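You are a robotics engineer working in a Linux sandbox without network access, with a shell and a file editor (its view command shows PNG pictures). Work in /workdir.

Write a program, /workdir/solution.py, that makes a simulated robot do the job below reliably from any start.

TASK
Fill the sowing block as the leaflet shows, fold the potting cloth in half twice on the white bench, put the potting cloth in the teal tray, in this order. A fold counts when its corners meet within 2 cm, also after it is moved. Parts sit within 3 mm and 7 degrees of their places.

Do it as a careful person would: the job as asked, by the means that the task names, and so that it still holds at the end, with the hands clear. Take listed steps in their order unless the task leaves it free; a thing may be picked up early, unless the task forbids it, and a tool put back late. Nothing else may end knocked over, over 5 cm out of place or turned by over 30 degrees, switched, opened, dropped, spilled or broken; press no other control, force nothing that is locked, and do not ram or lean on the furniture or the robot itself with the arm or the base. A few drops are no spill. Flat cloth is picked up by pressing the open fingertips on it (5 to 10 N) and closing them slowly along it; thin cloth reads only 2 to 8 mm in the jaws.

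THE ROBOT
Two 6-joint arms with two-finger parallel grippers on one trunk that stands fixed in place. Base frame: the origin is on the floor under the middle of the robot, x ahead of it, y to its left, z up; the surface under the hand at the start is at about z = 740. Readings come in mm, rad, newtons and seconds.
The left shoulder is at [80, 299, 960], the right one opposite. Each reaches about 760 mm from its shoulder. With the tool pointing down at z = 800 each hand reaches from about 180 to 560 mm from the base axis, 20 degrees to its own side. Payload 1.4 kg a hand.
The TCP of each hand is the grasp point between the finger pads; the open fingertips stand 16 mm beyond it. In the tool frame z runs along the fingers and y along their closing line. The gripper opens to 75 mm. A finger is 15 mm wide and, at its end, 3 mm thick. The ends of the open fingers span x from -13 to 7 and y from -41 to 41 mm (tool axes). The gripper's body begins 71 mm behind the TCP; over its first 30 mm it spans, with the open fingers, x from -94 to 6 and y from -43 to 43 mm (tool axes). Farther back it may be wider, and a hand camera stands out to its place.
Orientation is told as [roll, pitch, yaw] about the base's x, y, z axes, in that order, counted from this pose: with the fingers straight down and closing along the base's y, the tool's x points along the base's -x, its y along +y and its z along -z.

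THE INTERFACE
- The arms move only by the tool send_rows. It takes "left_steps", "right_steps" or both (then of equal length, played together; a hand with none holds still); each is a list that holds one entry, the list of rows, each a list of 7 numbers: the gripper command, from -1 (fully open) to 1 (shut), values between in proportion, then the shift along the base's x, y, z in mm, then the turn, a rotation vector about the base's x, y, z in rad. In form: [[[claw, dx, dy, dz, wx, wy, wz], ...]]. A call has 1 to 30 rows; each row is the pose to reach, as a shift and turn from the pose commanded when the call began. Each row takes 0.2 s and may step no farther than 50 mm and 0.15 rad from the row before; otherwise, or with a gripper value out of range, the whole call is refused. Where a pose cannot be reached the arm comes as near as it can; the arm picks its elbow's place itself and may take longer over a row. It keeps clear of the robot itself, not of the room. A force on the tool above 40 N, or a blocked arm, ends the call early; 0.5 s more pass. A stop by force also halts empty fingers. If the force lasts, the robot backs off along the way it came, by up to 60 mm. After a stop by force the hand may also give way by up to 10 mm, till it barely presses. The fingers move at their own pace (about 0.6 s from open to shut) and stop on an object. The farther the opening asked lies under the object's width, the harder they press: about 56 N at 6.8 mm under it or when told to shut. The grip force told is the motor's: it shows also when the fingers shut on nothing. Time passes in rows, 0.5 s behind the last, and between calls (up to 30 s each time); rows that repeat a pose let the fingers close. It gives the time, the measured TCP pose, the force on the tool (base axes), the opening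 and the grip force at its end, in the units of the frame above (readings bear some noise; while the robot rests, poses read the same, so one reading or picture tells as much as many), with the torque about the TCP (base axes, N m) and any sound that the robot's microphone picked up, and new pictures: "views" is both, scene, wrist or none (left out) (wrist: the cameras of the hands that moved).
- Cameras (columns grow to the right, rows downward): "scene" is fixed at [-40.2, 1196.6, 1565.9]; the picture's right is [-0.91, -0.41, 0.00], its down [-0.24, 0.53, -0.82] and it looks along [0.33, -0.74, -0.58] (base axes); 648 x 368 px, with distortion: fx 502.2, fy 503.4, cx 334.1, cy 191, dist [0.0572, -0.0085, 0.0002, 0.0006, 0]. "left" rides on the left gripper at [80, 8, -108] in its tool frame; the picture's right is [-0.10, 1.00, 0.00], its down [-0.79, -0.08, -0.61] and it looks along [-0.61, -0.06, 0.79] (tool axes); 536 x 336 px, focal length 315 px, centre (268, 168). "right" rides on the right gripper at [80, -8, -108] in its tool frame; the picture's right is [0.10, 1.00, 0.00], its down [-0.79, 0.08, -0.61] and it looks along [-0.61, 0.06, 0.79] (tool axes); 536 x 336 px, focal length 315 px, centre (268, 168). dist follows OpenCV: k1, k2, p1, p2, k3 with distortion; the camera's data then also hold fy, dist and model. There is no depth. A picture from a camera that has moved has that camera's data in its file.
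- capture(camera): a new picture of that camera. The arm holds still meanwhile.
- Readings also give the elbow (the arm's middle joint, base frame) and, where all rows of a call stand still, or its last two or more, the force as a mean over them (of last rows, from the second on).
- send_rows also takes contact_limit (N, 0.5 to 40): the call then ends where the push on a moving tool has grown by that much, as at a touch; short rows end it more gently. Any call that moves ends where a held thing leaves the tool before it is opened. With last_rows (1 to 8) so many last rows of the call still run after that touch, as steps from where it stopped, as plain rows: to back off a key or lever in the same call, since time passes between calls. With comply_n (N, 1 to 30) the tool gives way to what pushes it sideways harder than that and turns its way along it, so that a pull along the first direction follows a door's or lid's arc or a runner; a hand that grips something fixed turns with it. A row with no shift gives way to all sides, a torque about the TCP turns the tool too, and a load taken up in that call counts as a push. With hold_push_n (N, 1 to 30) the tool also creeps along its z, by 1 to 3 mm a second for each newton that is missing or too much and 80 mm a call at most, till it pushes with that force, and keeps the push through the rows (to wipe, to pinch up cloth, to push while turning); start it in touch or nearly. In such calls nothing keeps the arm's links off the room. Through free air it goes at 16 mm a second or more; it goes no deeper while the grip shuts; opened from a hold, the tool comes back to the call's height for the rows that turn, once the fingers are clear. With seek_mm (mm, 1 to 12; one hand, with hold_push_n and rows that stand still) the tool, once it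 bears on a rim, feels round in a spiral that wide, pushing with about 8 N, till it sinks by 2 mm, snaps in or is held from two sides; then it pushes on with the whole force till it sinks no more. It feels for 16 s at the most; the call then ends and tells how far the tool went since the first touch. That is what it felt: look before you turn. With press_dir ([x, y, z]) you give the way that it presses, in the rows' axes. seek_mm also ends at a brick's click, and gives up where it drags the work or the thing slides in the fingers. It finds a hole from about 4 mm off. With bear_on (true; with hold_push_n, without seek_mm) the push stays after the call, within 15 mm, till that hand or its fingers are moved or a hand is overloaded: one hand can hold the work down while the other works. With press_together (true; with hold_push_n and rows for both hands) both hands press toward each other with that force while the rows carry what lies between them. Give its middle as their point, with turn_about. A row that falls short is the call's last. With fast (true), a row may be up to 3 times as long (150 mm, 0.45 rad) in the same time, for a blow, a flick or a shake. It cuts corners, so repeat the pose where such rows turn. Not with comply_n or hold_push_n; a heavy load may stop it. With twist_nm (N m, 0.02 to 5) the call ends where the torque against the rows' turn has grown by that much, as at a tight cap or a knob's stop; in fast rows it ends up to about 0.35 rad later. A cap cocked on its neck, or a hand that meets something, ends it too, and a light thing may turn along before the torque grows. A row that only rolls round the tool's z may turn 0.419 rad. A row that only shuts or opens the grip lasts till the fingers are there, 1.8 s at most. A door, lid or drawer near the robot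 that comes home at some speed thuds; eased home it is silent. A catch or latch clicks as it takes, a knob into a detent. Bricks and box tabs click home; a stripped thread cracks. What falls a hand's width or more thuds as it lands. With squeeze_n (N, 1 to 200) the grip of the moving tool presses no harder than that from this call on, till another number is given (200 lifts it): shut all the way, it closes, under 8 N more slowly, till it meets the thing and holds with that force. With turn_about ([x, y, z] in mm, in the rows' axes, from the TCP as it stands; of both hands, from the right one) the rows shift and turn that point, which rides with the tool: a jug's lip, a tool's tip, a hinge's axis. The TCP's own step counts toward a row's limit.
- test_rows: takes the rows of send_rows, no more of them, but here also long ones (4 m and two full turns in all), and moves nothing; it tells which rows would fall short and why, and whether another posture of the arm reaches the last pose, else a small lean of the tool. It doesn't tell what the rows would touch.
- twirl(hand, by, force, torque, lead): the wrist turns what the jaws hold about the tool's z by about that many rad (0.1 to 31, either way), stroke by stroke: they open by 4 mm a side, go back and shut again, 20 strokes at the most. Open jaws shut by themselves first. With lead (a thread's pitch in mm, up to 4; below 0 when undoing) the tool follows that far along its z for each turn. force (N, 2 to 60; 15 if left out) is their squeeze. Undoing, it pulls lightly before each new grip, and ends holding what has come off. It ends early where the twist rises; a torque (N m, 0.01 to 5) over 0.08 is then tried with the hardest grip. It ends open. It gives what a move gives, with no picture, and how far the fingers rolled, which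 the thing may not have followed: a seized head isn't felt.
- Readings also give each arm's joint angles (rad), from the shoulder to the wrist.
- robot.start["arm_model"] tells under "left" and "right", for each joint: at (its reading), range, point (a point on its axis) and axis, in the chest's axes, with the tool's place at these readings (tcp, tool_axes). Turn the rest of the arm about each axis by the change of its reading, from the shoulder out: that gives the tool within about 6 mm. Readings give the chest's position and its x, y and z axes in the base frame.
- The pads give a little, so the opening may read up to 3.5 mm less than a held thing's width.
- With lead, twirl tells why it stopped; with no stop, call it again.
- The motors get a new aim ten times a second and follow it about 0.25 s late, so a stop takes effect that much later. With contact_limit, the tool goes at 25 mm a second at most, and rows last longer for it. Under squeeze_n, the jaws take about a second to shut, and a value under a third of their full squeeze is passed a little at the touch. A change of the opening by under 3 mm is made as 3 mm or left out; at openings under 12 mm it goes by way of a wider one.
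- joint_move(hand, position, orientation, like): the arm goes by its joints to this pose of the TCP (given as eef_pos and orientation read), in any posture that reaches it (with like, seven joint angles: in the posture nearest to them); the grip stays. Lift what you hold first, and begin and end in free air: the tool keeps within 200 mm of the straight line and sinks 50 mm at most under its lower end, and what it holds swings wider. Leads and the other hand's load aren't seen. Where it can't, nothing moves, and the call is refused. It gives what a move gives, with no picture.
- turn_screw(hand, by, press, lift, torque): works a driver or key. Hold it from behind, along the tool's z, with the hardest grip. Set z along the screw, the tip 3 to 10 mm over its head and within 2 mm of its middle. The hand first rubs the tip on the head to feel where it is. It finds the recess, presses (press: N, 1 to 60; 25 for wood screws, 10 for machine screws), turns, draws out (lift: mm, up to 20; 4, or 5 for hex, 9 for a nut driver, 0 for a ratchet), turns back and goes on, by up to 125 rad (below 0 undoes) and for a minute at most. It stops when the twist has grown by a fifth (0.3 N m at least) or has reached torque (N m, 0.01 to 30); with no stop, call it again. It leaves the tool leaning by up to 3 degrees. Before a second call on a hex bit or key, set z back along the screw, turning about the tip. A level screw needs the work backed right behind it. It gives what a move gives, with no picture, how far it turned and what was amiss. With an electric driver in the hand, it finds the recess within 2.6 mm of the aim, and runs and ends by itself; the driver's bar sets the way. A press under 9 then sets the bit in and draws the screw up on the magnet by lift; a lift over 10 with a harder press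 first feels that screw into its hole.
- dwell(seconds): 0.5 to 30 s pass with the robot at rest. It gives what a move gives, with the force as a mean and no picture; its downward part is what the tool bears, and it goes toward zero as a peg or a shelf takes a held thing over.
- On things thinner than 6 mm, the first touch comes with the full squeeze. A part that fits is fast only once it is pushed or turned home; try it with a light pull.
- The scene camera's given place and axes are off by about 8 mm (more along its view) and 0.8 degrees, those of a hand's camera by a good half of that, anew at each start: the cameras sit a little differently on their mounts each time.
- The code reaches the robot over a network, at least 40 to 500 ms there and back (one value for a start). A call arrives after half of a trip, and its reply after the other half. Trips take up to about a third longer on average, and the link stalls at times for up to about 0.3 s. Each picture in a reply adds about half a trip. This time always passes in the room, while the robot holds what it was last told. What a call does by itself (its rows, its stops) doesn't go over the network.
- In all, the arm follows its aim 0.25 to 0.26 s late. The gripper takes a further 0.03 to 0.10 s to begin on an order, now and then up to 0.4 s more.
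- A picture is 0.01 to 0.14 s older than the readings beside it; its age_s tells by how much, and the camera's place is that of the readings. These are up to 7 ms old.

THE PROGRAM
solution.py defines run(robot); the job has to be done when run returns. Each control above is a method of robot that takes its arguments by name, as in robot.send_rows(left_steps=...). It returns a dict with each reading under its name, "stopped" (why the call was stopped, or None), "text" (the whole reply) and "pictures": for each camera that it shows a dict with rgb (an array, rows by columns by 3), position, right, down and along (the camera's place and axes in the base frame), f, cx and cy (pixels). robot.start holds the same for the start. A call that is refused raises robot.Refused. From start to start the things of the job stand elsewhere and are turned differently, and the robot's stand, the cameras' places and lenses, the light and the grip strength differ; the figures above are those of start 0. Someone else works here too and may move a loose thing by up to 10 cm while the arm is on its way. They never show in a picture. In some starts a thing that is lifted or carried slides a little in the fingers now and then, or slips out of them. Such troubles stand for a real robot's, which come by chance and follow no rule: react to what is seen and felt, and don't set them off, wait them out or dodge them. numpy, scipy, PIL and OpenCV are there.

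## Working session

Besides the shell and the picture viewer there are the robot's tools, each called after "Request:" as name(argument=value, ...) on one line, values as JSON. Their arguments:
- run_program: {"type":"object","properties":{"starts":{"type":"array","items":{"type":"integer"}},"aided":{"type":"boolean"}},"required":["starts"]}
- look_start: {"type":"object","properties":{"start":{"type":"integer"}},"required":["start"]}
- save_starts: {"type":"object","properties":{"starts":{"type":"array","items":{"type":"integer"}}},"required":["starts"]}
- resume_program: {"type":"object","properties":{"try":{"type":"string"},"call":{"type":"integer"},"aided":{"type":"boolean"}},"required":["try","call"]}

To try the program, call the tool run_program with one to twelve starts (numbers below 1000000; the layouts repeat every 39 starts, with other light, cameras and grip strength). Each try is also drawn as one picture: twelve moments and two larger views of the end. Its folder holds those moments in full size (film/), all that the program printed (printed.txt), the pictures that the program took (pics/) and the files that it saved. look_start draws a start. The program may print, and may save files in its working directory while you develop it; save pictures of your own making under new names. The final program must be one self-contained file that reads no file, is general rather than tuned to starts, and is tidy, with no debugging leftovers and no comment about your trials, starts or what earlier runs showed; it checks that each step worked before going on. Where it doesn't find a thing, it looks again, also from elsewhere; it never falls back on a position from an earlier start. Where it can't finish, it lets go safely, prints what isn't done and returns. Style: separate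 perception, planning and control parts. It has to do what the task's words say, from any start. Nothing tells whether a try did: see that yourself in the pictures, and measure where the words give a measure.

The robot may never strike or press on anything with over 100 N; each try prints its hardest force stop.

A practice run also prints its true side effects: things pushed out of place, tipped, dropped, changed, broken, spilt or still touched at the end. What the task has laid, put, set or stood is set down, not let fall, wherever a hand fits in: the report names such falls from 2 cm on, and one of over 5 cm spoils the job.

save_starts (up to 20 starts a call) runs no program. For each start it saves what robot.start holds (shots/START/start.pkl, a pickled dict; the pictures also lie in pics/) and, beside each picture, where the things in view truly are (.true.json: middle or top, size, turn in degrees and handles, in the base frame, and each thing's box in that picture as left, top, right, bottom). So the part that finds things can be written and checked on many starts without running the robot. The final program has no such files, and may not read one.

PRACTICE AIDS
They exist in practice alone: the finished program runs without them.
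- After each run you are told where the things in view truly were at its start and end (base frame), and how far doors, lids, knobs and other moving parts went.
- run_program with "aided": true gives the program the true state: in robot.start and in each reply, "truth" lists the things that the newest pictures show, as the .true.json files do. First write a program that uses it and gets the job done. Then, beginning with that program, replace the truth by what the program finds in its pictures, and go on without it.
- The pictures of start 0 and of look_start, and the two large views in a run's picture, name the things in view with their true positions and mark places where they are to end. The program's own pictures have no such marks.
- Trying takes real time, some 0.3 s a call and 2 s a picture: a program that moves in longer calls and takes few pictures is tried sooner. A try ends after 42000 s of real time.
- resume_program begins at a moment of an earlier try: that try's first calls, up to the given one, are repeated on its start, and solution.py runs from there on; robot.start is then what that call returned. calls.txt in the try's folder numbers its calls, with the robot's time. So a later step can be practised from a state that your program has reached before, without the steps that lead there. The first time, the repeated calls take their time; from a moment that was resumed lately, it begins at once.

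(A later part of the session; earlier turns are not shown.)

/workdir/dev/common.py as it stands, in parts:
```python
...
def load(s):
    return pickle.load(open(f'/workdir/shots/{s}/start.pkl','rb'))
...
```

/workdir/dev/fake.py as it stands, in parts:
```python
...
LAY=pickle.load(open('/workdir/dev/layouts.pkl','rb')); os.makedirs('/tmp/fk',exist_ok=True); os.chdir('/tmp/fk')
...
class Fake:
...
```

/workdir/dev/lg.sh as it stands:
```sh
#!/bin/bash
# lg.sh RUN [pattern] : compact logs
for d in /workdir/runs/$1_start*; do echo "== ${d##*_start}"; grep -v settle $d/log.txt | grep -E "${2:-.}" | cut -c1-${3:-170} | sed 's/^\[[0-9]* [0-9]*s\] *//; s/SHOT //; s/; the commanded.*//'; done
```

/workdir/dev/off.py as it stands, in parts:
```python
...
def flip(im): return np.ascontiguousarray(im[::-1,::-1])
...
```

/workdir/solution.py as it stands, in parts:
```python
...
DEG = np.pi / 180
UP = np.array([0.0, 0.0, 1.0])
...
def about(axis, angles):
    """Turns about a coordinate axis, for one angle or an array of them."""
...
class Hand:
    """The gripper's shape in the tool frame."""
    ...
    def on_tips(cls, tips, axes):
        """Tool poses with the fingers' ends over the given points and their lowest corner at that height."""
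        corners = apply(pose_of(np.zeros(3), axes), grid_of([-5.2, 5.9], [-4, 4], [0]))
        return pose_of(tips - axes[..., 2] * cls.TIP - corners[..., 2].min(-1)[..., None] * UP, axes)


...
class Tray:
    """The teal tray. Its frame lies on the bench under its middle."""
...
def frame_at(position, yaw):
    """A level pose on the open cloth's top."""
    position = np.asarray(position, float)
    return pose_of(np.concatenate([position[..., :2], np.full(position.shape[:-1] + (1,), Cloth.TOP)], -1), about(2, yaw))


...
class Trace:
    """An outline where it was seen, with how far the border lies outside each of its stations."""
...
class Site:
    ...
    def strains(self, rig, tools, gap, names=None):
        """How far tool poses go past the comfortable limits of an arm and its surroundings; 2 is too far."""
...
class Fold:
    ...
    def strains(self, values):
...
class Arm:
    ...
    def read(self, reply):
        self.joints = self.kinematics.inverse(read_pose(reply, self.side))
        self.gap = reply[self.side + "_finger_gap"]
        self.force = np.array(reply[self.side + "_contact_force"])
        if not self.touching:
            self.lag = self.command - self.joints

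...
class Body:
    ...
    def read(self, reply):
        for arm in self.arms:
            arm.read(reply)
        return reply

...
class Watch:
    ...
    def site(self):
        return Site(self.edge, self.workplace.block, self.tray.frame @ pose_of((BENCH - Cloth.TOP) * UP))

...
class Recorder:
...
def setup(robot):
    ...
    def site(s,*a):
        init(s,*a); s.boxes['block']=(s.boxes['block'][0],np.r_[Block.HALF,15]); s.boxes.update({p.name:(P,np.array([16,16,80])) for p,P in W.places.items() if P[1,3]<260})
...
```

Request:
run_program(starts=[16,55,94,13,133,172,11,250,211,12], aided=true)

```text
start 16: the program ran to its end; ended at 262 s after 157 calls; force stops 0; side effects: none; picture: runs/047_start16/film.png
truly, at the start (base frame, mm): sowing block middle [499.0, 247.0, 754.0], turned -96.0 degrees; red seed tube middle [197.0, 170.0, 769.0], turned -68.0 degrees; yellow seed tube middle [308.0, 392.0, 769.0], turned 50.0 degrees; blue seed tube middle [356.0, 390.0, 769.0], turned -172.0 degrees; green seed tube middle [210.0, 452.0, 769.0], turned -107.0 degrees; purple seed tube middle [184.0, 294.0, 769.0], turned -54.0 degrees; soil tamper middle [307.0, 143.0, 775.0], turned 129.0 degrees; dust blower middle [359.0, 301.0, 782.0], turned -43.0 degrees; leaf brush middle [221.0, 356.0, 781.0], turned 102.0 degrees; dropper bottle middle [277.0, 293.0, 780.0], turned -9.0 degrees; seedling dibber middle [312.0, 219.0, 784.0], turned -116.0 degrees; potting cloth middle [379.0, -95.0, 741.0], its own corners [[187.0, 54.0, 742.0], [221.0, -268.0, 741.0], [562.0, -238.0, 741.0], [528.0, 84.0, 741.0]], 100% lying open; white bench top [498.0, -50.0, 740.0], turned -90.0 degrees; teal tray top [497.0, -458.0, 744.0], turned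 -101.0 degrees
truly, at the end (base frame, mm): sowing block middle [499.0, 247.0, 754.0], turned -96.0 degrees; red seed tube middle [197.0, 170.0, 769.0], turned -68.0 degrees; yellow seed tube middle [308.0, 392.0, 769.0], turned 50.0 degrees; blue seed tube middle [356.0, 390.0, 769.0], turned -172.0 degrees; green seed tube middle [210.0, 452.0, 769.0], turned -107.0 degrees; purple seed tube middle [184.0, 294.0, 769.0], turned -54.0 degrees; soil tamper middle [307.0, 143.0, 775.0], turned 129.0 degrees; dust blower middle [359.0, 301.0, 782.0], turned -43.0 degrees; leaf brush middle [221.0, 356.0, 781.0], turned 102.0 degrees; dropper bottle middle [277.0, 293.0, 780.0], turned -9.0 degrees; seedling dibber middle [312.0, 219.0, 784.0], turned -116.0 degrees; potting cloth middle [389.0, 27.0, 745.0], its own corners [[458.0, -61.0, 741.0], [461.0, -52.0, 745.0], [470.0, -65.0, 742.0], [462.0, -42.0, 742.0]], 30% lying open; white bench top [498.0, -50.0, 740.0], turned -90.0 degrees; teal tray top [497.0, -458.0, 744.0], turned -101.0 degrees; sowing leaflet middle [720.0, 210.0, 873.0], turned -87.0 degrees

start 55: the program ran to its end; ended at 322 s after 186 calls; force stops 0; side effects: none; picture: runs/047_start55/film.png
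truly, at the start (base frame, mm): sowing block middle [499.0, 247.0, 754.0], turned -96.0 degrees; red seed tube middle [197.0, 170.0, 769.0], turned -68.0 degrees; yellow seed tube middle [308.0, 392.0, 769.0], turned 50.0 degrees; blue seed tube middle [356.0, 390.0, 769.0], turned -172.0 degrees; green seed tube middle [210.0, 452.0, 769.0], turned -107.0 degrees; purple seed tube middle [184.0, 294.0, 769.0], turned -54.0 degrees; soil tamper middle [307.0, 143.0, 775.0], turned 129.0 degrees; dust blower middle [359.0, 301.0, 782.0], turned -43.0 degrees; leaf brush middle [221.0, 356.0, 781.0], turned 102.0 degrees; dropper bottle middle [277.0, 293.0, 780.0], turned -9.0 degrees; seedling dibber middle [312.0, 219.0, 784.0], turned -116.0 degrees; potting cloth middle [379.0, -95.0, 741.0], its own corners [[187.0, 54.0, 742.0], [221.0, -268.0, 741.0], [562.0, -238.0, 741.0], [528.0, 84.0, 741.0]], 100% lying open; white bench top [498.0, -50.0, 740.0], turned -90.0 degrees; sowing leaflet middle [720.0, 210.0, 873.0], turned -87.0 degrees
truly, at the end (base frame, mm): sowing block middle [499.0, 247.0, 754.0], turned -96.0 degrees; yellow seed tube middle [308.0, 392.0, 769.0], turned 50.0 degrees; blue seed tube middle [356.0, 390.0, 769.0], turned -172.0 degrees; green seed tube middle [210.0, 452.0, 769.0], turned -107.0 degrees; purple seed tube middle [184.0, 294.0, 769.0], turned -54.0 degrees; soil tamper middle [307.0, 143.0, 775.0], turned 129.0 degrees; dust blower middle [359.0, 301.0, 782.0], turned -43.0 degrees; leaf brush middle [221.0, 356.0, 781.0], turned 102.0 degrees; dropper bottle middle [277.0, 293.0, 780.0], turned -9.0 degrees; seedling dibber middle [312.0, 219.0, 784.0], turned -116.0 degrees; potting cloth middle [382.0, 36.0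, 745.0], its own corners [[456.0, -51.0, 741.0], [463.0, -45.0, 743.0], [467.0, -44.0, 741.0], [464.0, -28.0, 741.0]], 26% lying open; white bench top [498.0, -50.0, 740.0], turned -90.0 degrees

start 94: the program ran to its end; ended at 315 s after 185 calls; force stops 0; side effects: none; picture: runs/047_start94/film.png
truly, at the start (base frame, mm): sowing block middle [499.0, 247.0, 754.0], turned -96.0 degrees; red seed tube middle [197.0, 170.0, 769.0], turned -68.0 degrees; yellow seed tube middle [308.0, 392.0, 769.0], turned 50.0 degrees; blue seed tube middle [356.0, 390.0, 769.0], turned -172.0 degrees; green seed tube middle [210.0, 452.0, 769.0], turned -107.0 degrees; purple seed tube middle [184.0, 294.0, 769.0], turned -54.0 degrees; soil tamper middle [307.0, 143.0, 775.0], turned 129.0 degrees; dust blower middle [359.0, 301.0, 782.0], turned -43.0 degrees; leaf brush middle [221.0, 356.0, 781.0], turned 102.0 degrees; dropper bottle middle [277.0, 293.0, 780.0], turned -9.0 degrees; seedling dibber middle [312.0, 219.0, 784.0], turned -116.0 degrees; potting cloth middle [379.0, -95.0, 741.0], its own corners [[187.0, 54.0, 742.0], [221.0, -268.0, 741.0], [562.0, -238.0, 741.0], [528.0, 84.0, 741.0]], 100% lying open; white bench top [498.0, -50.0, 740.0], turned -90.0 degrees
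truly, at the end (base frame, mm): sowing block middle [499.0, 247.0, 754.0], turned -96.0 degrees; red seed tube middle [197.0, 170.0, 769.0], turned -68.0 degrees; yellow seed tube middle [308.0, 392.0, 769.0], turned 50.0 degrees; green seed tube middle [210.0, 452.0, 769.0], turned -107.0 degrees; purple seed tube middle [184.0, 294.0, 769.0], turned -54.0 degrees; soil tamper middle [307.0, 143.0, 775.0], turned 129.0 degrees; dust blower middle [359.0, 301.0, 782.0], turned -43.0 degrees; leaf brush middle [221.0, 356.0, 781.0], turned 102.0 degrees; dropper bottle middle [277.0, 293.0, 780.0], turned -9.0 degrees; seedling dibber middle [312.0, 219.0, 784.0], turned -116.0 degrees; potting cloth middle [391.0, -1.0, 746.0], its own corners [[452.0, -96.0, 741.0], [467.0, -75.0, 745.0], [478.0, -82.0, 742.0], [470.0, -75.0, 741.0]], 28% lying open; white bench top [498.0, -50.0, 740.0], turned -90.0 degrees; sowing leaflet middle [720.0, 210.0, 873.0], turned -87.0 degrees

start 13: the program ran to its end; ended at 379 s after 176 calls; force stops 0; side effects: none; picture: runs/047_start13/film.png
truly, at the start (base frame, mm): sowing block middle [623.0, 280.0, 754.0], turned -88.0 degrees; red seed tube middle [672.0, 474.0, 769.0], turned 107.0 degrees; yellow seed tube middle [474.0, 239.0, 769.0], turned 177.0 degrees; blue seed tube middle [526.0, 207.0, 769.0], turned 41.0 degrees; green seed tube middle [496.0, 316.0, 769.0], turned -158.0 degrees; purple seed tube middle [453.0, 480.0, 769.0], turned 36.0 degrees; soil tamper middle [341.0, 192.0, 775.0], turned -159.0 degrees; dust blower middle [434.0, 379.0, 782.0], turned -24.0 degrees; leaf brush middle [400.0, 163.0, 781.0], turned -118.0 degrees; dropper bottle middle [465.0, 160.0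, 780.0], turned 138.0 degrees; seedling dibber middle [386.0, 468.0, 784.0], turned -163.0 degrees; potting cloth middle [562.0, -51.0, 741.0], its own corners [[371.0, 99.0, 742.0], [403.0, -223.0, 741.0], [744.0, -195.0, 741.0], [712.0, 127.0, 741.0]], 100% lying open; white bench top [648.0, 0.0, 740.0], turned -90.0 degrees; teal tray top [611.0, -352.0, 744.0], turned -95.0 degrees
truly, at the end (base frame, mm): sowing block middle [623.0, 280.0, 754.0], turned -88.0 degrees; red seed tube middle [672.0, 474.0, 769.0], turned 107.0 degrees; yellow seed tube middle [474.0, 239.0, 769.0], turned 177.0 degrees; blue seed tube middle [526.0, 207.0, 769.0], turned 41.0 degrees; green seed tube middle [496.0, 316.0, 769.0], turned -158.0 degrees; purple seed tube middle [453.0, 480.0, 769.0], turned 36.0 degrees; soil tamper middle [341.0, 192.0, 775.0], turned -159.0 degrees; dust blower middle [434.0, 379.0, 782.0], turned -24.0 degrees; leaf brush middle [400.0, 163.0, 781.0], turned -118.0 degrees; dropper bottle middle [465.0, 160.0, 780.0], turned 138.0 degrees; potting cloth middle [384.0, 23.0, 751.0], its own corners [[457.0, -40.0, 741.0], [466.0, -33.0, 745.0], [469.0, -46.0, 744.0], [465.0, -58.0, 741.0]], 25% lying open; white bench top [648.0, 0.0, 740.0], turned -90.0 degrees; teal tray top [611.0, -352.0, 744.0], turned -95.0 degrees

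start 133: the program ran to its end; ended at 364 s after 178 calls; force stops 0; side effects: none; picture: runs/047_start133/film.png
truly, at the start (base frame, mm): sowing block middle [499.0, 247.0, 754.0], turned -96.0 degrees; red seed tube middle [197.0, 170.0, 769.0], turned -68.0 degrees; yellow seed tube middle [308.0, 392.0, 769.0], turned 50.0 degrees; blue seed tube middle [356.0, 390.0, 769.0], turned -172.0 degrees; green seed tube middle [210.0, 452.0, 769.0], turned -107.0 degrees; purple seed tube middle [184.0, 294.0, 769.0], turned -54.0 degrees; soil tamper middle [307.0, 143.0, 775.0], turned 129.0 degrees; dust blower middle [359.0, 301.0, 782.0], turned -43.0 degrees; leaf brush middle [221.0, 356.0, 781.0], turned 102.0 degrees; dropper bottle middle [277.0, 293.0, 780.0], turned -9.0 degrees; seedling dibber middle [312.0, 219.0, 784.0], turned -116.0 degrees; potting cloth middle [379.0, -95.0, 741.0], its own corners [[187.0, 54.0, 742.0], [221.0, -268.0, 741.0], [562.0, -238.0, 741.0], [528.0, 84.0, 741.0]], 100% lying open; white bench top [498.0, -50.0, 740.0], turned -90.0 degrees; teal tray top [497.0, -458.0, 744.0], turned -101.0 degrees
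truly, at the end (base frame, mm): sowing block middle [499.0, 247.0, 754.0], turned -96.0 degrees; yellow seed tube middle [308.0, 392.0, 769.0], turned 50.0 degrees; blue seed tube middle [356.0, 390.0, 769.0], turned -172.0 degrees; green seed tube middle [210.0, 452.0, 769.0], turned -107.0 degrees; purple seed tube middle [184.0, 294.0, 769.0], turned -54.0 degrees; soil tamper middle [307.0, 143.0, 775.0], turned 129.0 degrees; dust blower middle [359.0, 301.0, 782.0], turned -43.0 degrees; leaf brush middle [221.0, 356.0, 781.0], turned 102.0 degrees; dropper bottle middle [277.0, 293.0, 780.0], turned -9.0 degrees; seedling dibber middle [312.0, 219.0, 784.0], turned -116.0 degrees; potting cloth middle [386.0, 17.0, 746.0], its own corners [[451.0, -79.0, 741.0], [459.0, -63.0, 743.0], [477.0, -52.0, 742.0], [475.0, -51.0, 741.0]], 29% lying open; white bench top [498.0, -50.0, 740.0], turned -90.0 degrees; teal tray top [497.0, -458.0, 744.0], turned -101.0 degrees; sowing leaflet middle [720.0, 210.0, 873.0], turned -87.0 degrees

start 172: the program ran to its end; ended at 365 s after 188 calls; force stops 0; side effects: none; picture: runs/047_start172/film.png
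truly, at the start (base frame, mm): sowing block middle [499.0, 247.0, 754.0], turned -96.0 degrees; red seed tube middle [197.0, 170.0, 769.0], turned -68.0 degrees; yellow seed tube middle [308.0, 392.0, 769.0], turned 50.0 degrees; blue seed tube middle [356.0, 390.0, 769.0], turned -172.0 degrees; green seed tube middle [210.0, 452.0, 769.0], turned -107.0 degrees; purple seed tube middle [184.0, 294.0, 769.0], turned -54.0 degrees; soil tamper middle [307.0, 143.0, 775.0], turned 129.0 degrees; dust blower middle [359.0, 301.0, 782.0], turned -43.0 degrees; leaf brush middle [221.0, 356.0, 781.0], turned 102.0 degrees; dropper bottle middle [277.0, 293.0, 780.0], turned -9.0 degrees; seedling dibber middle [312.0, 219.0, 784.0], turned -116.0 degrees; potting cloth middle [379.0, -95.0, 741.0], its own corners [[187.0, 54.0, 742.0], [221.0, -268.0, 741.0], [562.0, -238.0, 741.0], [528.0, 84.0, 741.0]], 100% lying open; white bench top [498.0, -50.0, 740.0], turned -90.0 degrees; sowing leaflet middle [720.0, 210.0, 873.0], turned -87.0 degrees
truly, at the end (base frame, mm): sowing block middle [499.0, 247.0, 754.0], turned -96.0 degrees; red seed tube middle [197.0, 170.0, 769.0], turned -68.0 degrees; yellow seed tube middle [308.0, 392.0, 769.0], turned 50.0 degrees; blue seed tube middle [356.0, 390.0, 769.0], turned -172.0 degrees; green seed tube middle [210.0, 452.0, 769.0], turned -107.0 degrees; purple seed tube middle [184.0, 294.0, 769.0], turned -54.0 degrees; soil tamper middle [302.0, 143.0, 775.0], turned 120.0 degrees; dust blower middle [359.0, 301.0, 782.0], turned -43.0 degrees; leaf brush middle [221.0, 356.0, 781.0], turned 102.0 degrees; dropper bottle middle [277.0, 293.0, 780.0], turned -9.0 degrees; seedling dibber middle [312.0, 219.0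, 784.0], turned -116.0 degrees; potting cloth middle [375.0, -12.0, 745.0], its own corners [[462.0, -75.0, 741.0], [428.0, -104.0, 742.0], [471.0, -79.0, 744.0], [468.0, -77.0, 742.0]], 28% lying open; white bench top [498.0, -50.0, 740.0], turned -90.0 degrees

start 11: the program ran to its end; ended at 336 s after 171 calls; force stops 0; side effects: none; picture: runs/047_start11/film.png
truly, at the start (base frame, mm): sowing block middle [598.0, 337.0, 754.0], turned -72.0 degrees; red seed tube middle [437.0, 446.0, 769.0], turned 99.0 degrees; yellow seed tube middle [401.0, 359.0, 769.0], turned -3.0 degrees; blue seed tube middle [552.0, 142.0, 769.0], turned 13.0 degrees; green seed tube middle [464.0, 218.0, 769.0], turned -7.0 degrees; purple seed tube middle [344.0, 147.0, 769.0], turned 26.0 degrees; soil tamper middle [332.0, 318.0, 775.0], turned -93.0 degrees; dust blower middle [287.0, 375.0, 782.0], turned 103.0 degrees; leaf brush middle [390.0, 304.0, 781.0], turned -36.0 degrees; dropper bottle middle [473.0, 120.0, 780.0], turned 164.0 degrees; seedling dibber middle [300.0, 211.0, 784.0], turned 17.0 degrees; potting cloth middle [457.0, -96.0, 741.0], its own corners [[272.0, 62.0, 742.0], [291.0, -261.0, 741.0], [634.0, -247.0, 741.0], [614.0, 76.0, 741.0]], 100% lying open; white bench top [598.0, -50.0, 740.0], turned -90.0 degrees; teal tray top [582.0, -432.0, 744.0], turned -78.0 degrees
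truly, at the end (base frame, mm): sowing block middle [598.0, 337.0, 754.0], turned -72.0 degrees; red seed tube middle [437.0, 446.0, 769.0], turned 99.0 degrees; blue seed tube middle [552.0, 142.0, 769.0], turned 13.0 degrees; green seed tube middle [464.0, 218.0, 769.0], turned -7.0 degrees; purple seed tube middle [344.0, 147.0, 769.0], turned 26.0 degrees; dropper bottle middle [473.0, 120.0, 780.0], turned 164.0 degrees; potting cloth middle [390.0, 10.0, 746.0], its own corners [[456.0, -78.0, 741.0], [465.0, -71.0, 746.0], [483.0, -63.0, 741.0], [463.0, -65.0, 742.0]], 28% lying open; white bench top [598.0, -50.0, 740.0], turned -90.0 degrees; teal tray top [582.0, -432.0, 744.0], turned -78.0 degrees

start 250: the program ran to its end; ended at 311 s after 176 calls; force stops 0; side effects: none; picture: runs/047_start250/film.png
truly, at the start (base frame, mm): sowing block middle [499.0, 247.0, 754.0], turned -96.0 degrees; red seed tube middle [197.0, 170.0, 769.0], turned -68.0 degrees; yellow seed tube middle [308.0, 392.0, 769.0], turned 50.0 degrees; blue seed tube middle [356.0, 390.0, 769.0], turned -172.0 degrees; green seed tube middle [210.0, 452.0, 769.0], turned -107.0 degrees; purple seed tube middle [184.0, 294.0, 769.0], turned -54.0 degrees; soil tamper middle [307.0, 143.0, 775.0], turned 129.0 degrees; dust blower middle [359.0, 301.0, 782.0], turned -43.0 degrees; leaf brush middle [221.0, 356.0, 781.0], turned 102.0 degrees; dropper bottle middle [277.0, 293.0, 780.0], turned -9.0 degrees; seedling dibber middle [312.0, 219.0, 784.0], turned -116.0 degrees; potting cloth middle [379.0, -95.0, 741.0], its own corners [[187.0, 54.0, 742.0], [221.0, -268.0, 741.0], [562.0, -238.0, 741.0], [528.0, 84.0, 741.0]], 100% lying open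; white bench top [498.0, -50.0, 740.0], turned -90.0 degrees; sowing leaflet middle [720.0, 210.0, 873.0], turned -87.0 degrees
truly, at the end (base frame, mm): sowing block middle [499.0, 247.0, 754.0], turned -96.0 degrees; red seed tube middle [197.0, 170.0, 769.0], turned -68.0 degrees; yellow seed tube middle [308.0, 392.0, 769.0], turned 50.0 degrees; blue seed tube middle [356.0, 390.0, 769.0], turned -172.0 degrees; green seed tube middle [210.0, 452.0, 769.0], turned -107.0 degrees; purple seed tube middle [184.0, 294.0, 769.0], turned -54.0 degrees; soil tamper middle [307.0, 143.0, 775.0], turned 129.0 degrees; dust blower middle [359.0, 301.0, 782.0], turned -43.0 degrees; leaf brush middle [221.0, 356.0, 781.0], turned 102.0 degrees; dropper bottle middle [277.0, 293.0, 780.0], turned -9.0 degrees; seedling dibber middle [312.0, 219.0, 784.0], turned -116.0 degrees; potting cloth middle [384.0, 35.0, 745.0], its own corners [[459.0, -62.0, 741.0], [467.0, -25.0, 746.0], [470.0, -29.0, 744.0], [468.0, -45.0, 741.0]], 28% lying open; white bench top [498.0, -50.0, 740.0], turned -90.0 degrees; teal tray top [497.0, -458.0, 744.0], turned -101.0 degrees; sowing leaflet middle [720.0, 210.0, 873.0], turned -87.0 degrees

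start 211: the program ran to its end; ended at 295 s after 173 calls; force stops 0; side effects: none; picture: runs/047_start211/film.png
truly, at the start (base frame, mm): sowing block middle [499.0, 247.0, 754.0], turned -96.0 degrees; red seed tube middle [197.0, 170.0, 769.0], turned -68.0 degrees; yellow seed tube middle [308.0, 392.0, 769.0], turned 50.0 degrees; blue seed tube middle [356.0, 390.0, 769.0], turned -172.0 degrees; green seed tube middle [210.0, 452.0, 769.0], turned -107.0 degrees; purple seed tube middle [184.0, 294.0, 769.0], turned -54.0 degrees; soil tamper middle [307.0, 143.0, 775.0], turned 129.0 degrees; dust blower middle [359.0, 301.0, 782.0], turned -43.0 degrees; leaf brush middle [221.0, 356.0, 781.0], turned 102.0 degrees; dropper bottle middle [277.0, 293.0, 780.0], turned -9.0 degrees; seedling dibber middle [312.0, 219.0, 784.0], turned -116.0 degrees; potting cloth middle [379.0, -95.0, 741.0], its own corners [[187.0, 54.0, 742.0], [221.0, -268.0, 741.0], [562.0, -238.0, 741.0], [528.0, 84.0, 741.0]], 100% lying open; white bench top [498.0, -50.0, 740.0], turned -90.0 degrees
truly, at the end (base frame, mm): sowing block middle [499.0, 247.0, 754.0], turned -96.0 degrees; yellow seed tube middle [308.0, 392.0, 769.0], turned 50.0 degrees; blue seed tube middle [356.0, 390.0, 769.0], turned -172.0 degrees; green seed tube middle [210.0, 452.0, 769.0], turned -107.0 degrees; purple seed tube middle [184.0, 294.0, 769.0], turned -54.0 degrees; soil tamper middle [307.0, 143.0, 775.0], turned 129.0 degrees; dust blower middle [359.0, 301.0, 782.0], turned -43.0 degrees; leaf brush middle [221.0, 356.0, 781.0], turned 102.0 degrees; dropper bottle middle [277.0, 293.0, 780.0], turned -9.0 degrees; seedling dibber middle [312.0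, 219.0, 784.0], turned -116.0 degrees; potting cloth middle [380.0, 12.0, 744.0], its own corners [[458.0, -85.0, 741.0], [464.0, -40.0, 751.0], [469.0, -48.0, 744.0], [465.0, -72.0, 742.0]], 28% lying open; white bench top [498.0, -50.0, 740.0], turned -90.0 degrees

start 12: the program ran to its end; ended at 259 s after 154 calls; force stops 0; side effects: none; picture: runs/047_start12/film.png
truly, at the start (base frame, mm): sowing block middle [676.0, 299.0, 754.0], turned -73.0 degrees; red seed tube middle [481.0, 439.0, 769.0], turned 110.0 degrees; yellow seed tube middle [379.0, 232.0, 769.0], turned 161.0 degrees; blue seed tube middle [474.0, 162.0, 769.0], turned 109.0 degrees; green seed tube middle [332.0, 110.0, 769.0], turned 102.0 degrees; purple seed tube middle [336.0, 291.0, 769.0], turned 71.0 degrees; soil tamper middle [529.0, 166.0, 775.0], turned 84.0 degrees; dust blower middle [478.0, 251.0, 782.0], turned -126.0 degrees; leaf brush middle [537.0, 346.0, 781.0], turned -121.0 degrees; dropper bottle middle [431.0, 111.0, 780.0], turned -172.0 degrees; seedling dibber middle [367.0, 346.0, 784.0], turned 129.0 degrees; potting cloth middle [532.0, -103.0, 741.0], its own corners [[341.0, 47.0, 742.0], [373.0, -275.0, 741.0], [714.0, -247.0, 741.0], [682.0, 75.0, 741.0]], 100% lying open; white bench top [648.0, -50.0, 740.0], turned -90.0 degrees; teal tray top [624.0, -404.0, 744.0], turned -89.0 degrees
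truly, at the end (base frame, mm): sowing block middle [676.0, 299.0, 754.0], turned -73.0 degrees; red seed tube middle [481.0, 439.0, 769.0], turned 110.0 degrees; blue seed tube middle [474.0, 162.0, 769.0], turned 109.0 degrees; green seed tube middle [332.0, 110.0, 769.0], turned 102.0 degrees; soil tamper middle [529.0, 166.0, 775.0], turned 84.0 degrees; dust blower middle [478.0, 251.0, 782.0], turned -126.0 degrees; leaf brush middle [537.0, 346.0, 781.0], turned -121.0 degrees; dropper bottle middle [431.0, 111.0, 780.0], turned -172.0 degrees; seedling dibber middle [367.0, 346.0, 784.0], turned 129.0 degrees; potting cloth middle [369.0, -21.0, 750.0], its own corners [[445.0, -118.0, 741.0], [455.0, -71.0, 747.0], [459.0, -82.0, 743.0], [457.0, -98.0, 741.0]], 26% lying open; white bench top [648.0, -50.0, 740.0], turned -90.0 degrees; teal tray top [624.0, -404.0, 744.0], turned -89.0 degrees
```

```bash
cd /workdir/dev; python t52.py 047; ./lg.sh 047 'FAIL|STOP' 120 | paste -s
```

```text
11 {insets:(48,28),gaps:(75,75),shifts:(-1,-1)} gaps 2.9 3.4 lean 36, 33
     -3, -6 -17, -6  17, 12 | -7,-14 -19, -8  19,  1 | -7,-13 -18, -7  20,  1 =31
12 {insets:(52,17),shifts:(4,-3)} gaps 3.0 2.9 lean 37, 37
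     -4,-11  -6, 15  -4, 25 |-13,-19  -4, 10   3, 17 |-13,-19  -3, 11   3, 16 =48
13 {insets:(52,17),shifts:(-2,-7)} gaps 2.4 3.2 lean 37, 34
      0, 19  -6, 18   3, 20 | -8, 17  -4, 13   4, 12 | -7, 18  -2, 13   4, 12 =25
133 {insets:(48,28),gaps:(75,75),shifts:(-1,-1)} gaps 2.8 3.2 lean 36, 35
    -20,-25 -20,-10   0,  3 |-25,-27 -18, -9   2, -1 |-24,-28 -18,-11   2, -1 =37
16 {insets:(52,17),shifts:(-2,-7)} gaps 1.9 2.7 lean 35, 34
     -2,-15  -4, 14   1,-16 | -5,-19  -7, 13   7,-23 | -3,-19  -9, 13   9,-23 =24
172 {insets:(48,28),gaps:(75,75),shifts:(-1,-1)} gaps 2.7 3.0 lean 36, 32
     -2,  8 -43,-13   0,  3 | -7,  2 -48,-22   2, -2 | -6,  2 -45,-21   3, -3 =50
211 {insets:(52,17),shifts:(4,-3)} gaps 8.3 2.5 lean 35, 36
     -1, -8  -5, 15   2, 21 | -7,-13  -3,  8   6, 24 | -8,-12  -4,  8   7, 24 =46
250 {insets:(52,17),shifts:(4,-3)} gaps 3.0 3.0 lean 34, 36
     -4,-15  -7,  3  -5, 23 | -9,-17  -2,  4   2, 16 | -9,-16  -3,  4   2, 16 =38
55 {insets:(52,17),shifts:(-2,-7)} gaps 2.8 2.5 lean 31, 34
     -2,-18 -13, -5   1, -2 | -8,-23  -6, -1   3,-16 | -9,-23  -4, -1   2,-16 =24
94 {insets:(52,17),shifts:(-2,-7)} gaps 1.9 2.6 lean 33, 35
    -12,-14  -9,  6   1, -3 |-19,-19  -9,  8   6, -7 |-19,-20 -11,  7   8, -7 =30
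== 11	STOP stopped in row 8 (right hand): the held thing left the tool	== 12	== 13	STOP stopped in row 5 (left hand): the held thing left the tool	== 133	== 16	STOP stopped in row 2 (left hand): the held thing left the tool	== 172	STOP stopped in row 5 (left hand): the held thing left the tool	STOP stopped in row 8 (left hand): the held thing left the tool	== 211	== 250	== 55	== 94	STOP stopped in row 2 (left hand): the held thing left the tool
```

```bash
cd /workdir
cat > dev/t56.py <<'E'
import sys; sys.argv=['x']; exec(open('/workdir/dev/fake.py').read().split("if __name__")[0])
from solution import about,DEG,pose_of,Hand,apply,UP
n=16; l=LAY[n]; r=Fake(n); F=S.setup(r); W=F.workplace; F.watch.edge=160; t=l['tray']; F.watch.tray=S.Trace(S.Tray.OUTER,S.frame_at(t[:2],t[2]*S.DEG),np.zeros(20))
W.places={}; site=F.watch.site; site.boxes['block']=(site.boxes['block'][0],np.r_[128,58,72])
def axes(side,facing,phi,beta,gam):
    z=np.array([0,side,0.]); y=np.array([0,0,facing*1.]); R0=np.c_[np.cross(y,z),y,z]
    return about(1,phi*DEG)@about(0,-side*beta*DEG)@about(2,-side*gam*DEG)@R0
for xm,yt in ((400,0),):
  for side,rig,y in((1,F.rigs[1],yt-158),(-1,F.rigs[0],yt-12)):
    for facing in(1,-1):
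      for gam in(0,):
        print('side',side,'facing',facing,'gam',gam,'cam x at start',axes(side,facing,0,45,gam)[0,0].round(1))
        for phi,beta,dx,z in((0,45,-140,3),(30,30,-120,50),(60,15,-70,110),(90,0,0,135),(120,-15,70,110),(150,-30,120,50),(180,-45,140,8)):
            T=Hand.on_tips(np.array([xm+dx,y,741.+z]),axes(side,facing,phi,beta,gam)); st,J=site.strains(rig,T[None],10)
            print('  ',phi,np.round(J[0]/DEG),np.round(st[0],1))
E
python dev/t56.py
```

```text
side 1 facing 1 gam 0 cam x at start -1.0
   0 [  5.  28. 135.   7. -45.   2.] [0. 0. 0. 0. 0. 0. 0. 9. 0.]
   30 [ -2.  46. 108.  54. -60.  -8.] [0. 0. 0. 0. 0. 0. 0. 0. 0.]
   60 [ -5.  60.  89.  93. -71. -12.] [0.  0.  0.  0.  0.  0.  0.  0.  0.4]
   90 [ -6.  68.  82. 114. -84.  -3.] [ 0.   0.   0.  13.2  3.7  0.   0.   6.1  2.4]
   120 [ -5.  47. 119. -38. -79. 161.] [ 0.   0.   0.   0.   0.  37.8  0.   0.   0.4]
   150 [ -2.  45. 108.  -5. -61. 172.] [ 0.   0.   0.   0.   0.  45.1  0.   0.   0. ]
   180 [   2.   51.   82.   40.  -45. -182.] [ 0.   0.   0.   0.   0.  52.5  8.7  0.   0. ]
side 1 facing -1 gam 0 cam x at start 1.0
   0 [   8.   23.  157.  -11.  -45. -174.] [ 0.   0.   1.1  0.   0.  47.2  0.   5.3  0. ]
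   30 [ -3.  29. 128.  53. -59. 170.] [ 0.   0.   0.   0.   0.  43.8  0.   0.   0. ]
   60 [ -6.  42. 104.  98. -70. 166.] [ 0.   0.   0.   2.3  0.  40.8  0.   0.   0. ]
   90 [ -6.  53.  87. 127. -84. 173.] [ 0.   0.   0.  22.5  3.6 45.9  0.   1.7  0. ]
   120 [ -5.  35. 111. -21. -79. -15.] [0. 0. 0. 0. 0. 0. 0. 0. 0.]
   150 [ -2.  47.  87.  13. -61.  -7.] [0. 0. 0. 0. 0. 0. 0. 0. 0.]
   180 [  1.  73.  35.  64. -45.  -3.] [0. 0. 0. 0. 0. 0. 0. 0. 0.]
side -1 facing 1 gam 0 cam x at start 1.0
   0 [-49.  32. 140. -29.  29. 119.] [0.  0.  0.  0.  0.  8.2 0.  2.2 0. ]
   30 [-33.  27. 131. -10.  61. 108.] [0.  0.  0.  0.  0.  0.3 0.  0.  0. ]
   60 [-24.  30. 126. -32.  78.  58.] [0. 0. 0. 0. 0. 0. 0. 0. 0.]
   90 [-20.  41. 116. -67.  71.  -3.] [0. 0. 0. 1. 0. 0. 0. 0. 0.]
   120 [-18.  44. 102. -42.  59. -20.] [0.  0.  0.  0.  0.  0.  0.  0.  0.1]
   150 [-18.  54.  77.  -1.  49. -27.] [0. 0. 0. 0. 0. 0. 0. 0. 4.]
   180 [-19.  85.  12.  64.  42. -26.] [ 0.   0.   4.4  0.   0.   0.   0.8  0.  11.1]
side -1 facing -1 gam 0 cam x at start -1.0
   0 [-36.  36. 122.  -9.  37. -49.] [0.  0.  0.  0.  0.  0.  0.  5.9 0. ]
   30 [-26.  44. 110.   6.  64. -59.] [0. 0. 0. 0. 0. 0. 0. 0. 4.]
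   60 [ -21.   50.  111.  -32.   80. -115.] [ 0.   0.   0.   0.   0.4  5.6  0.   1.  11.4]
   90 [-20.  62. 109. -82.  71. 176.] [ 0.   0.   0.  11.4  0.  48.3  0.   0.  12. ]
   120 [-21.  57. 109. -63.  56. 159.] [ 0.   0.   0.   0.   0.  35.9  0.   0.  12.8]
   150 [-22.  53.  99. -24.  47. 150.] [ 0.   0.   0.   0.   0.  29.8  0.   0.  15.1]
   180 [-22.  58.  69.  33.  42. 147.] [ 0.   0.   0.   0.   0.  27.9  0.   0.   7. ]
```

```bash
cd /workdir
python - <<'E'
import pickle,numpy as np,json,glob
L=pickle.load(open('dev/layouts.pkl','rb'))
print(L[0].keys())
for n in sorted(range(39),key=lambda n:L[n]['edge']):
    l=L[n]
    if l['edge']>210: continue
    lf=None
    for f in glob.glob(f'shots/{n}/**/*.true.json',recursive=True):
        d=json.load(open(f)); d=d if isinstance(d,list) else d.get('things',d)
        for t in d:
            if 'leaflet' in t['name']: lf=t
    print(n,l['edge'],np.round(l['block']),l['tray'] and np.round(l['tray']),lf and {k:v for k,v in lf.items() if k not in('name','box')})
E
```

```text
dict_keys(['edge', 'C', 'block', 'tray', 'leaflet'])
0 153.0 [530. 283. -99.] None None
6 153.0 [507. 291.  82.] [ 467. -382. -116.] None
9 153.0 [547. 344. -95.] [ 490. -358. -101.] None
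16 153.0 [499. 247. -96.] [ 497. -458. -101.] None
22 153.0 [ 524.  335. -103.] [ 417. -391. -106.] None
24 153.0 [531. 337.  89.] [ 399. -340.  -90.] {'centre': [726.0, 252.0, 873.0], 'size': [420.0, 193.0, 265.0], 'yaw': -91.0, 'tilt': 0, 'foot_top_z': [740.0, 1005.0]}
36 153.0 [524. 271. -84.] [ 344. -428.  -83.] None
1 203.0 [525. 223. -90.] [ 492. -460.  -71.] None
14 203.0 [530. 311.  97.] [ 449. -399.  -76.] {'centre': [745.0, 326.0, 873.0], 'size': [420.0, 193.0, 265.0], 'yaw': -91.0, 'tilt': 0, 'foot_top_z': [740.0, 1005.0]}
15 203.0 [513. 250. -90.] None None
18 203.0 [513. 250. -90.] None {'centre': [744.0, 192.0, 873.0], 'size': [420.0, 193.0, 265.0], 'yaw': -92.0, 'tilt': 0, 'foot_top_z': [740.0, 1005.0]}
25 203.0 [549. 258. -95.] [ 503. -412.  -76.] None
27 203.0 [557. 412.  93.] [ 436. -298. -105.] None
28 203.0 [558. 395. -99.] None None
30 203.0 [552. 238. -86.] [ 526. -365.  -91.] None
33 203.0 [576. 253. -86.] [ 389. -402.  -95.] None
34 203.0 [ 552.  298. -108.] None {'centre': [771.0, 245.0, 873.0], 'size': [420.0, 193.0, 265.0], 'yaw': -90.0, 'tilt': 0, 'foot_top_z': [740.0, 1005.0]}
37 203.0 [ 576.  251. -100.] [ 513. -425.  -58.] None
```

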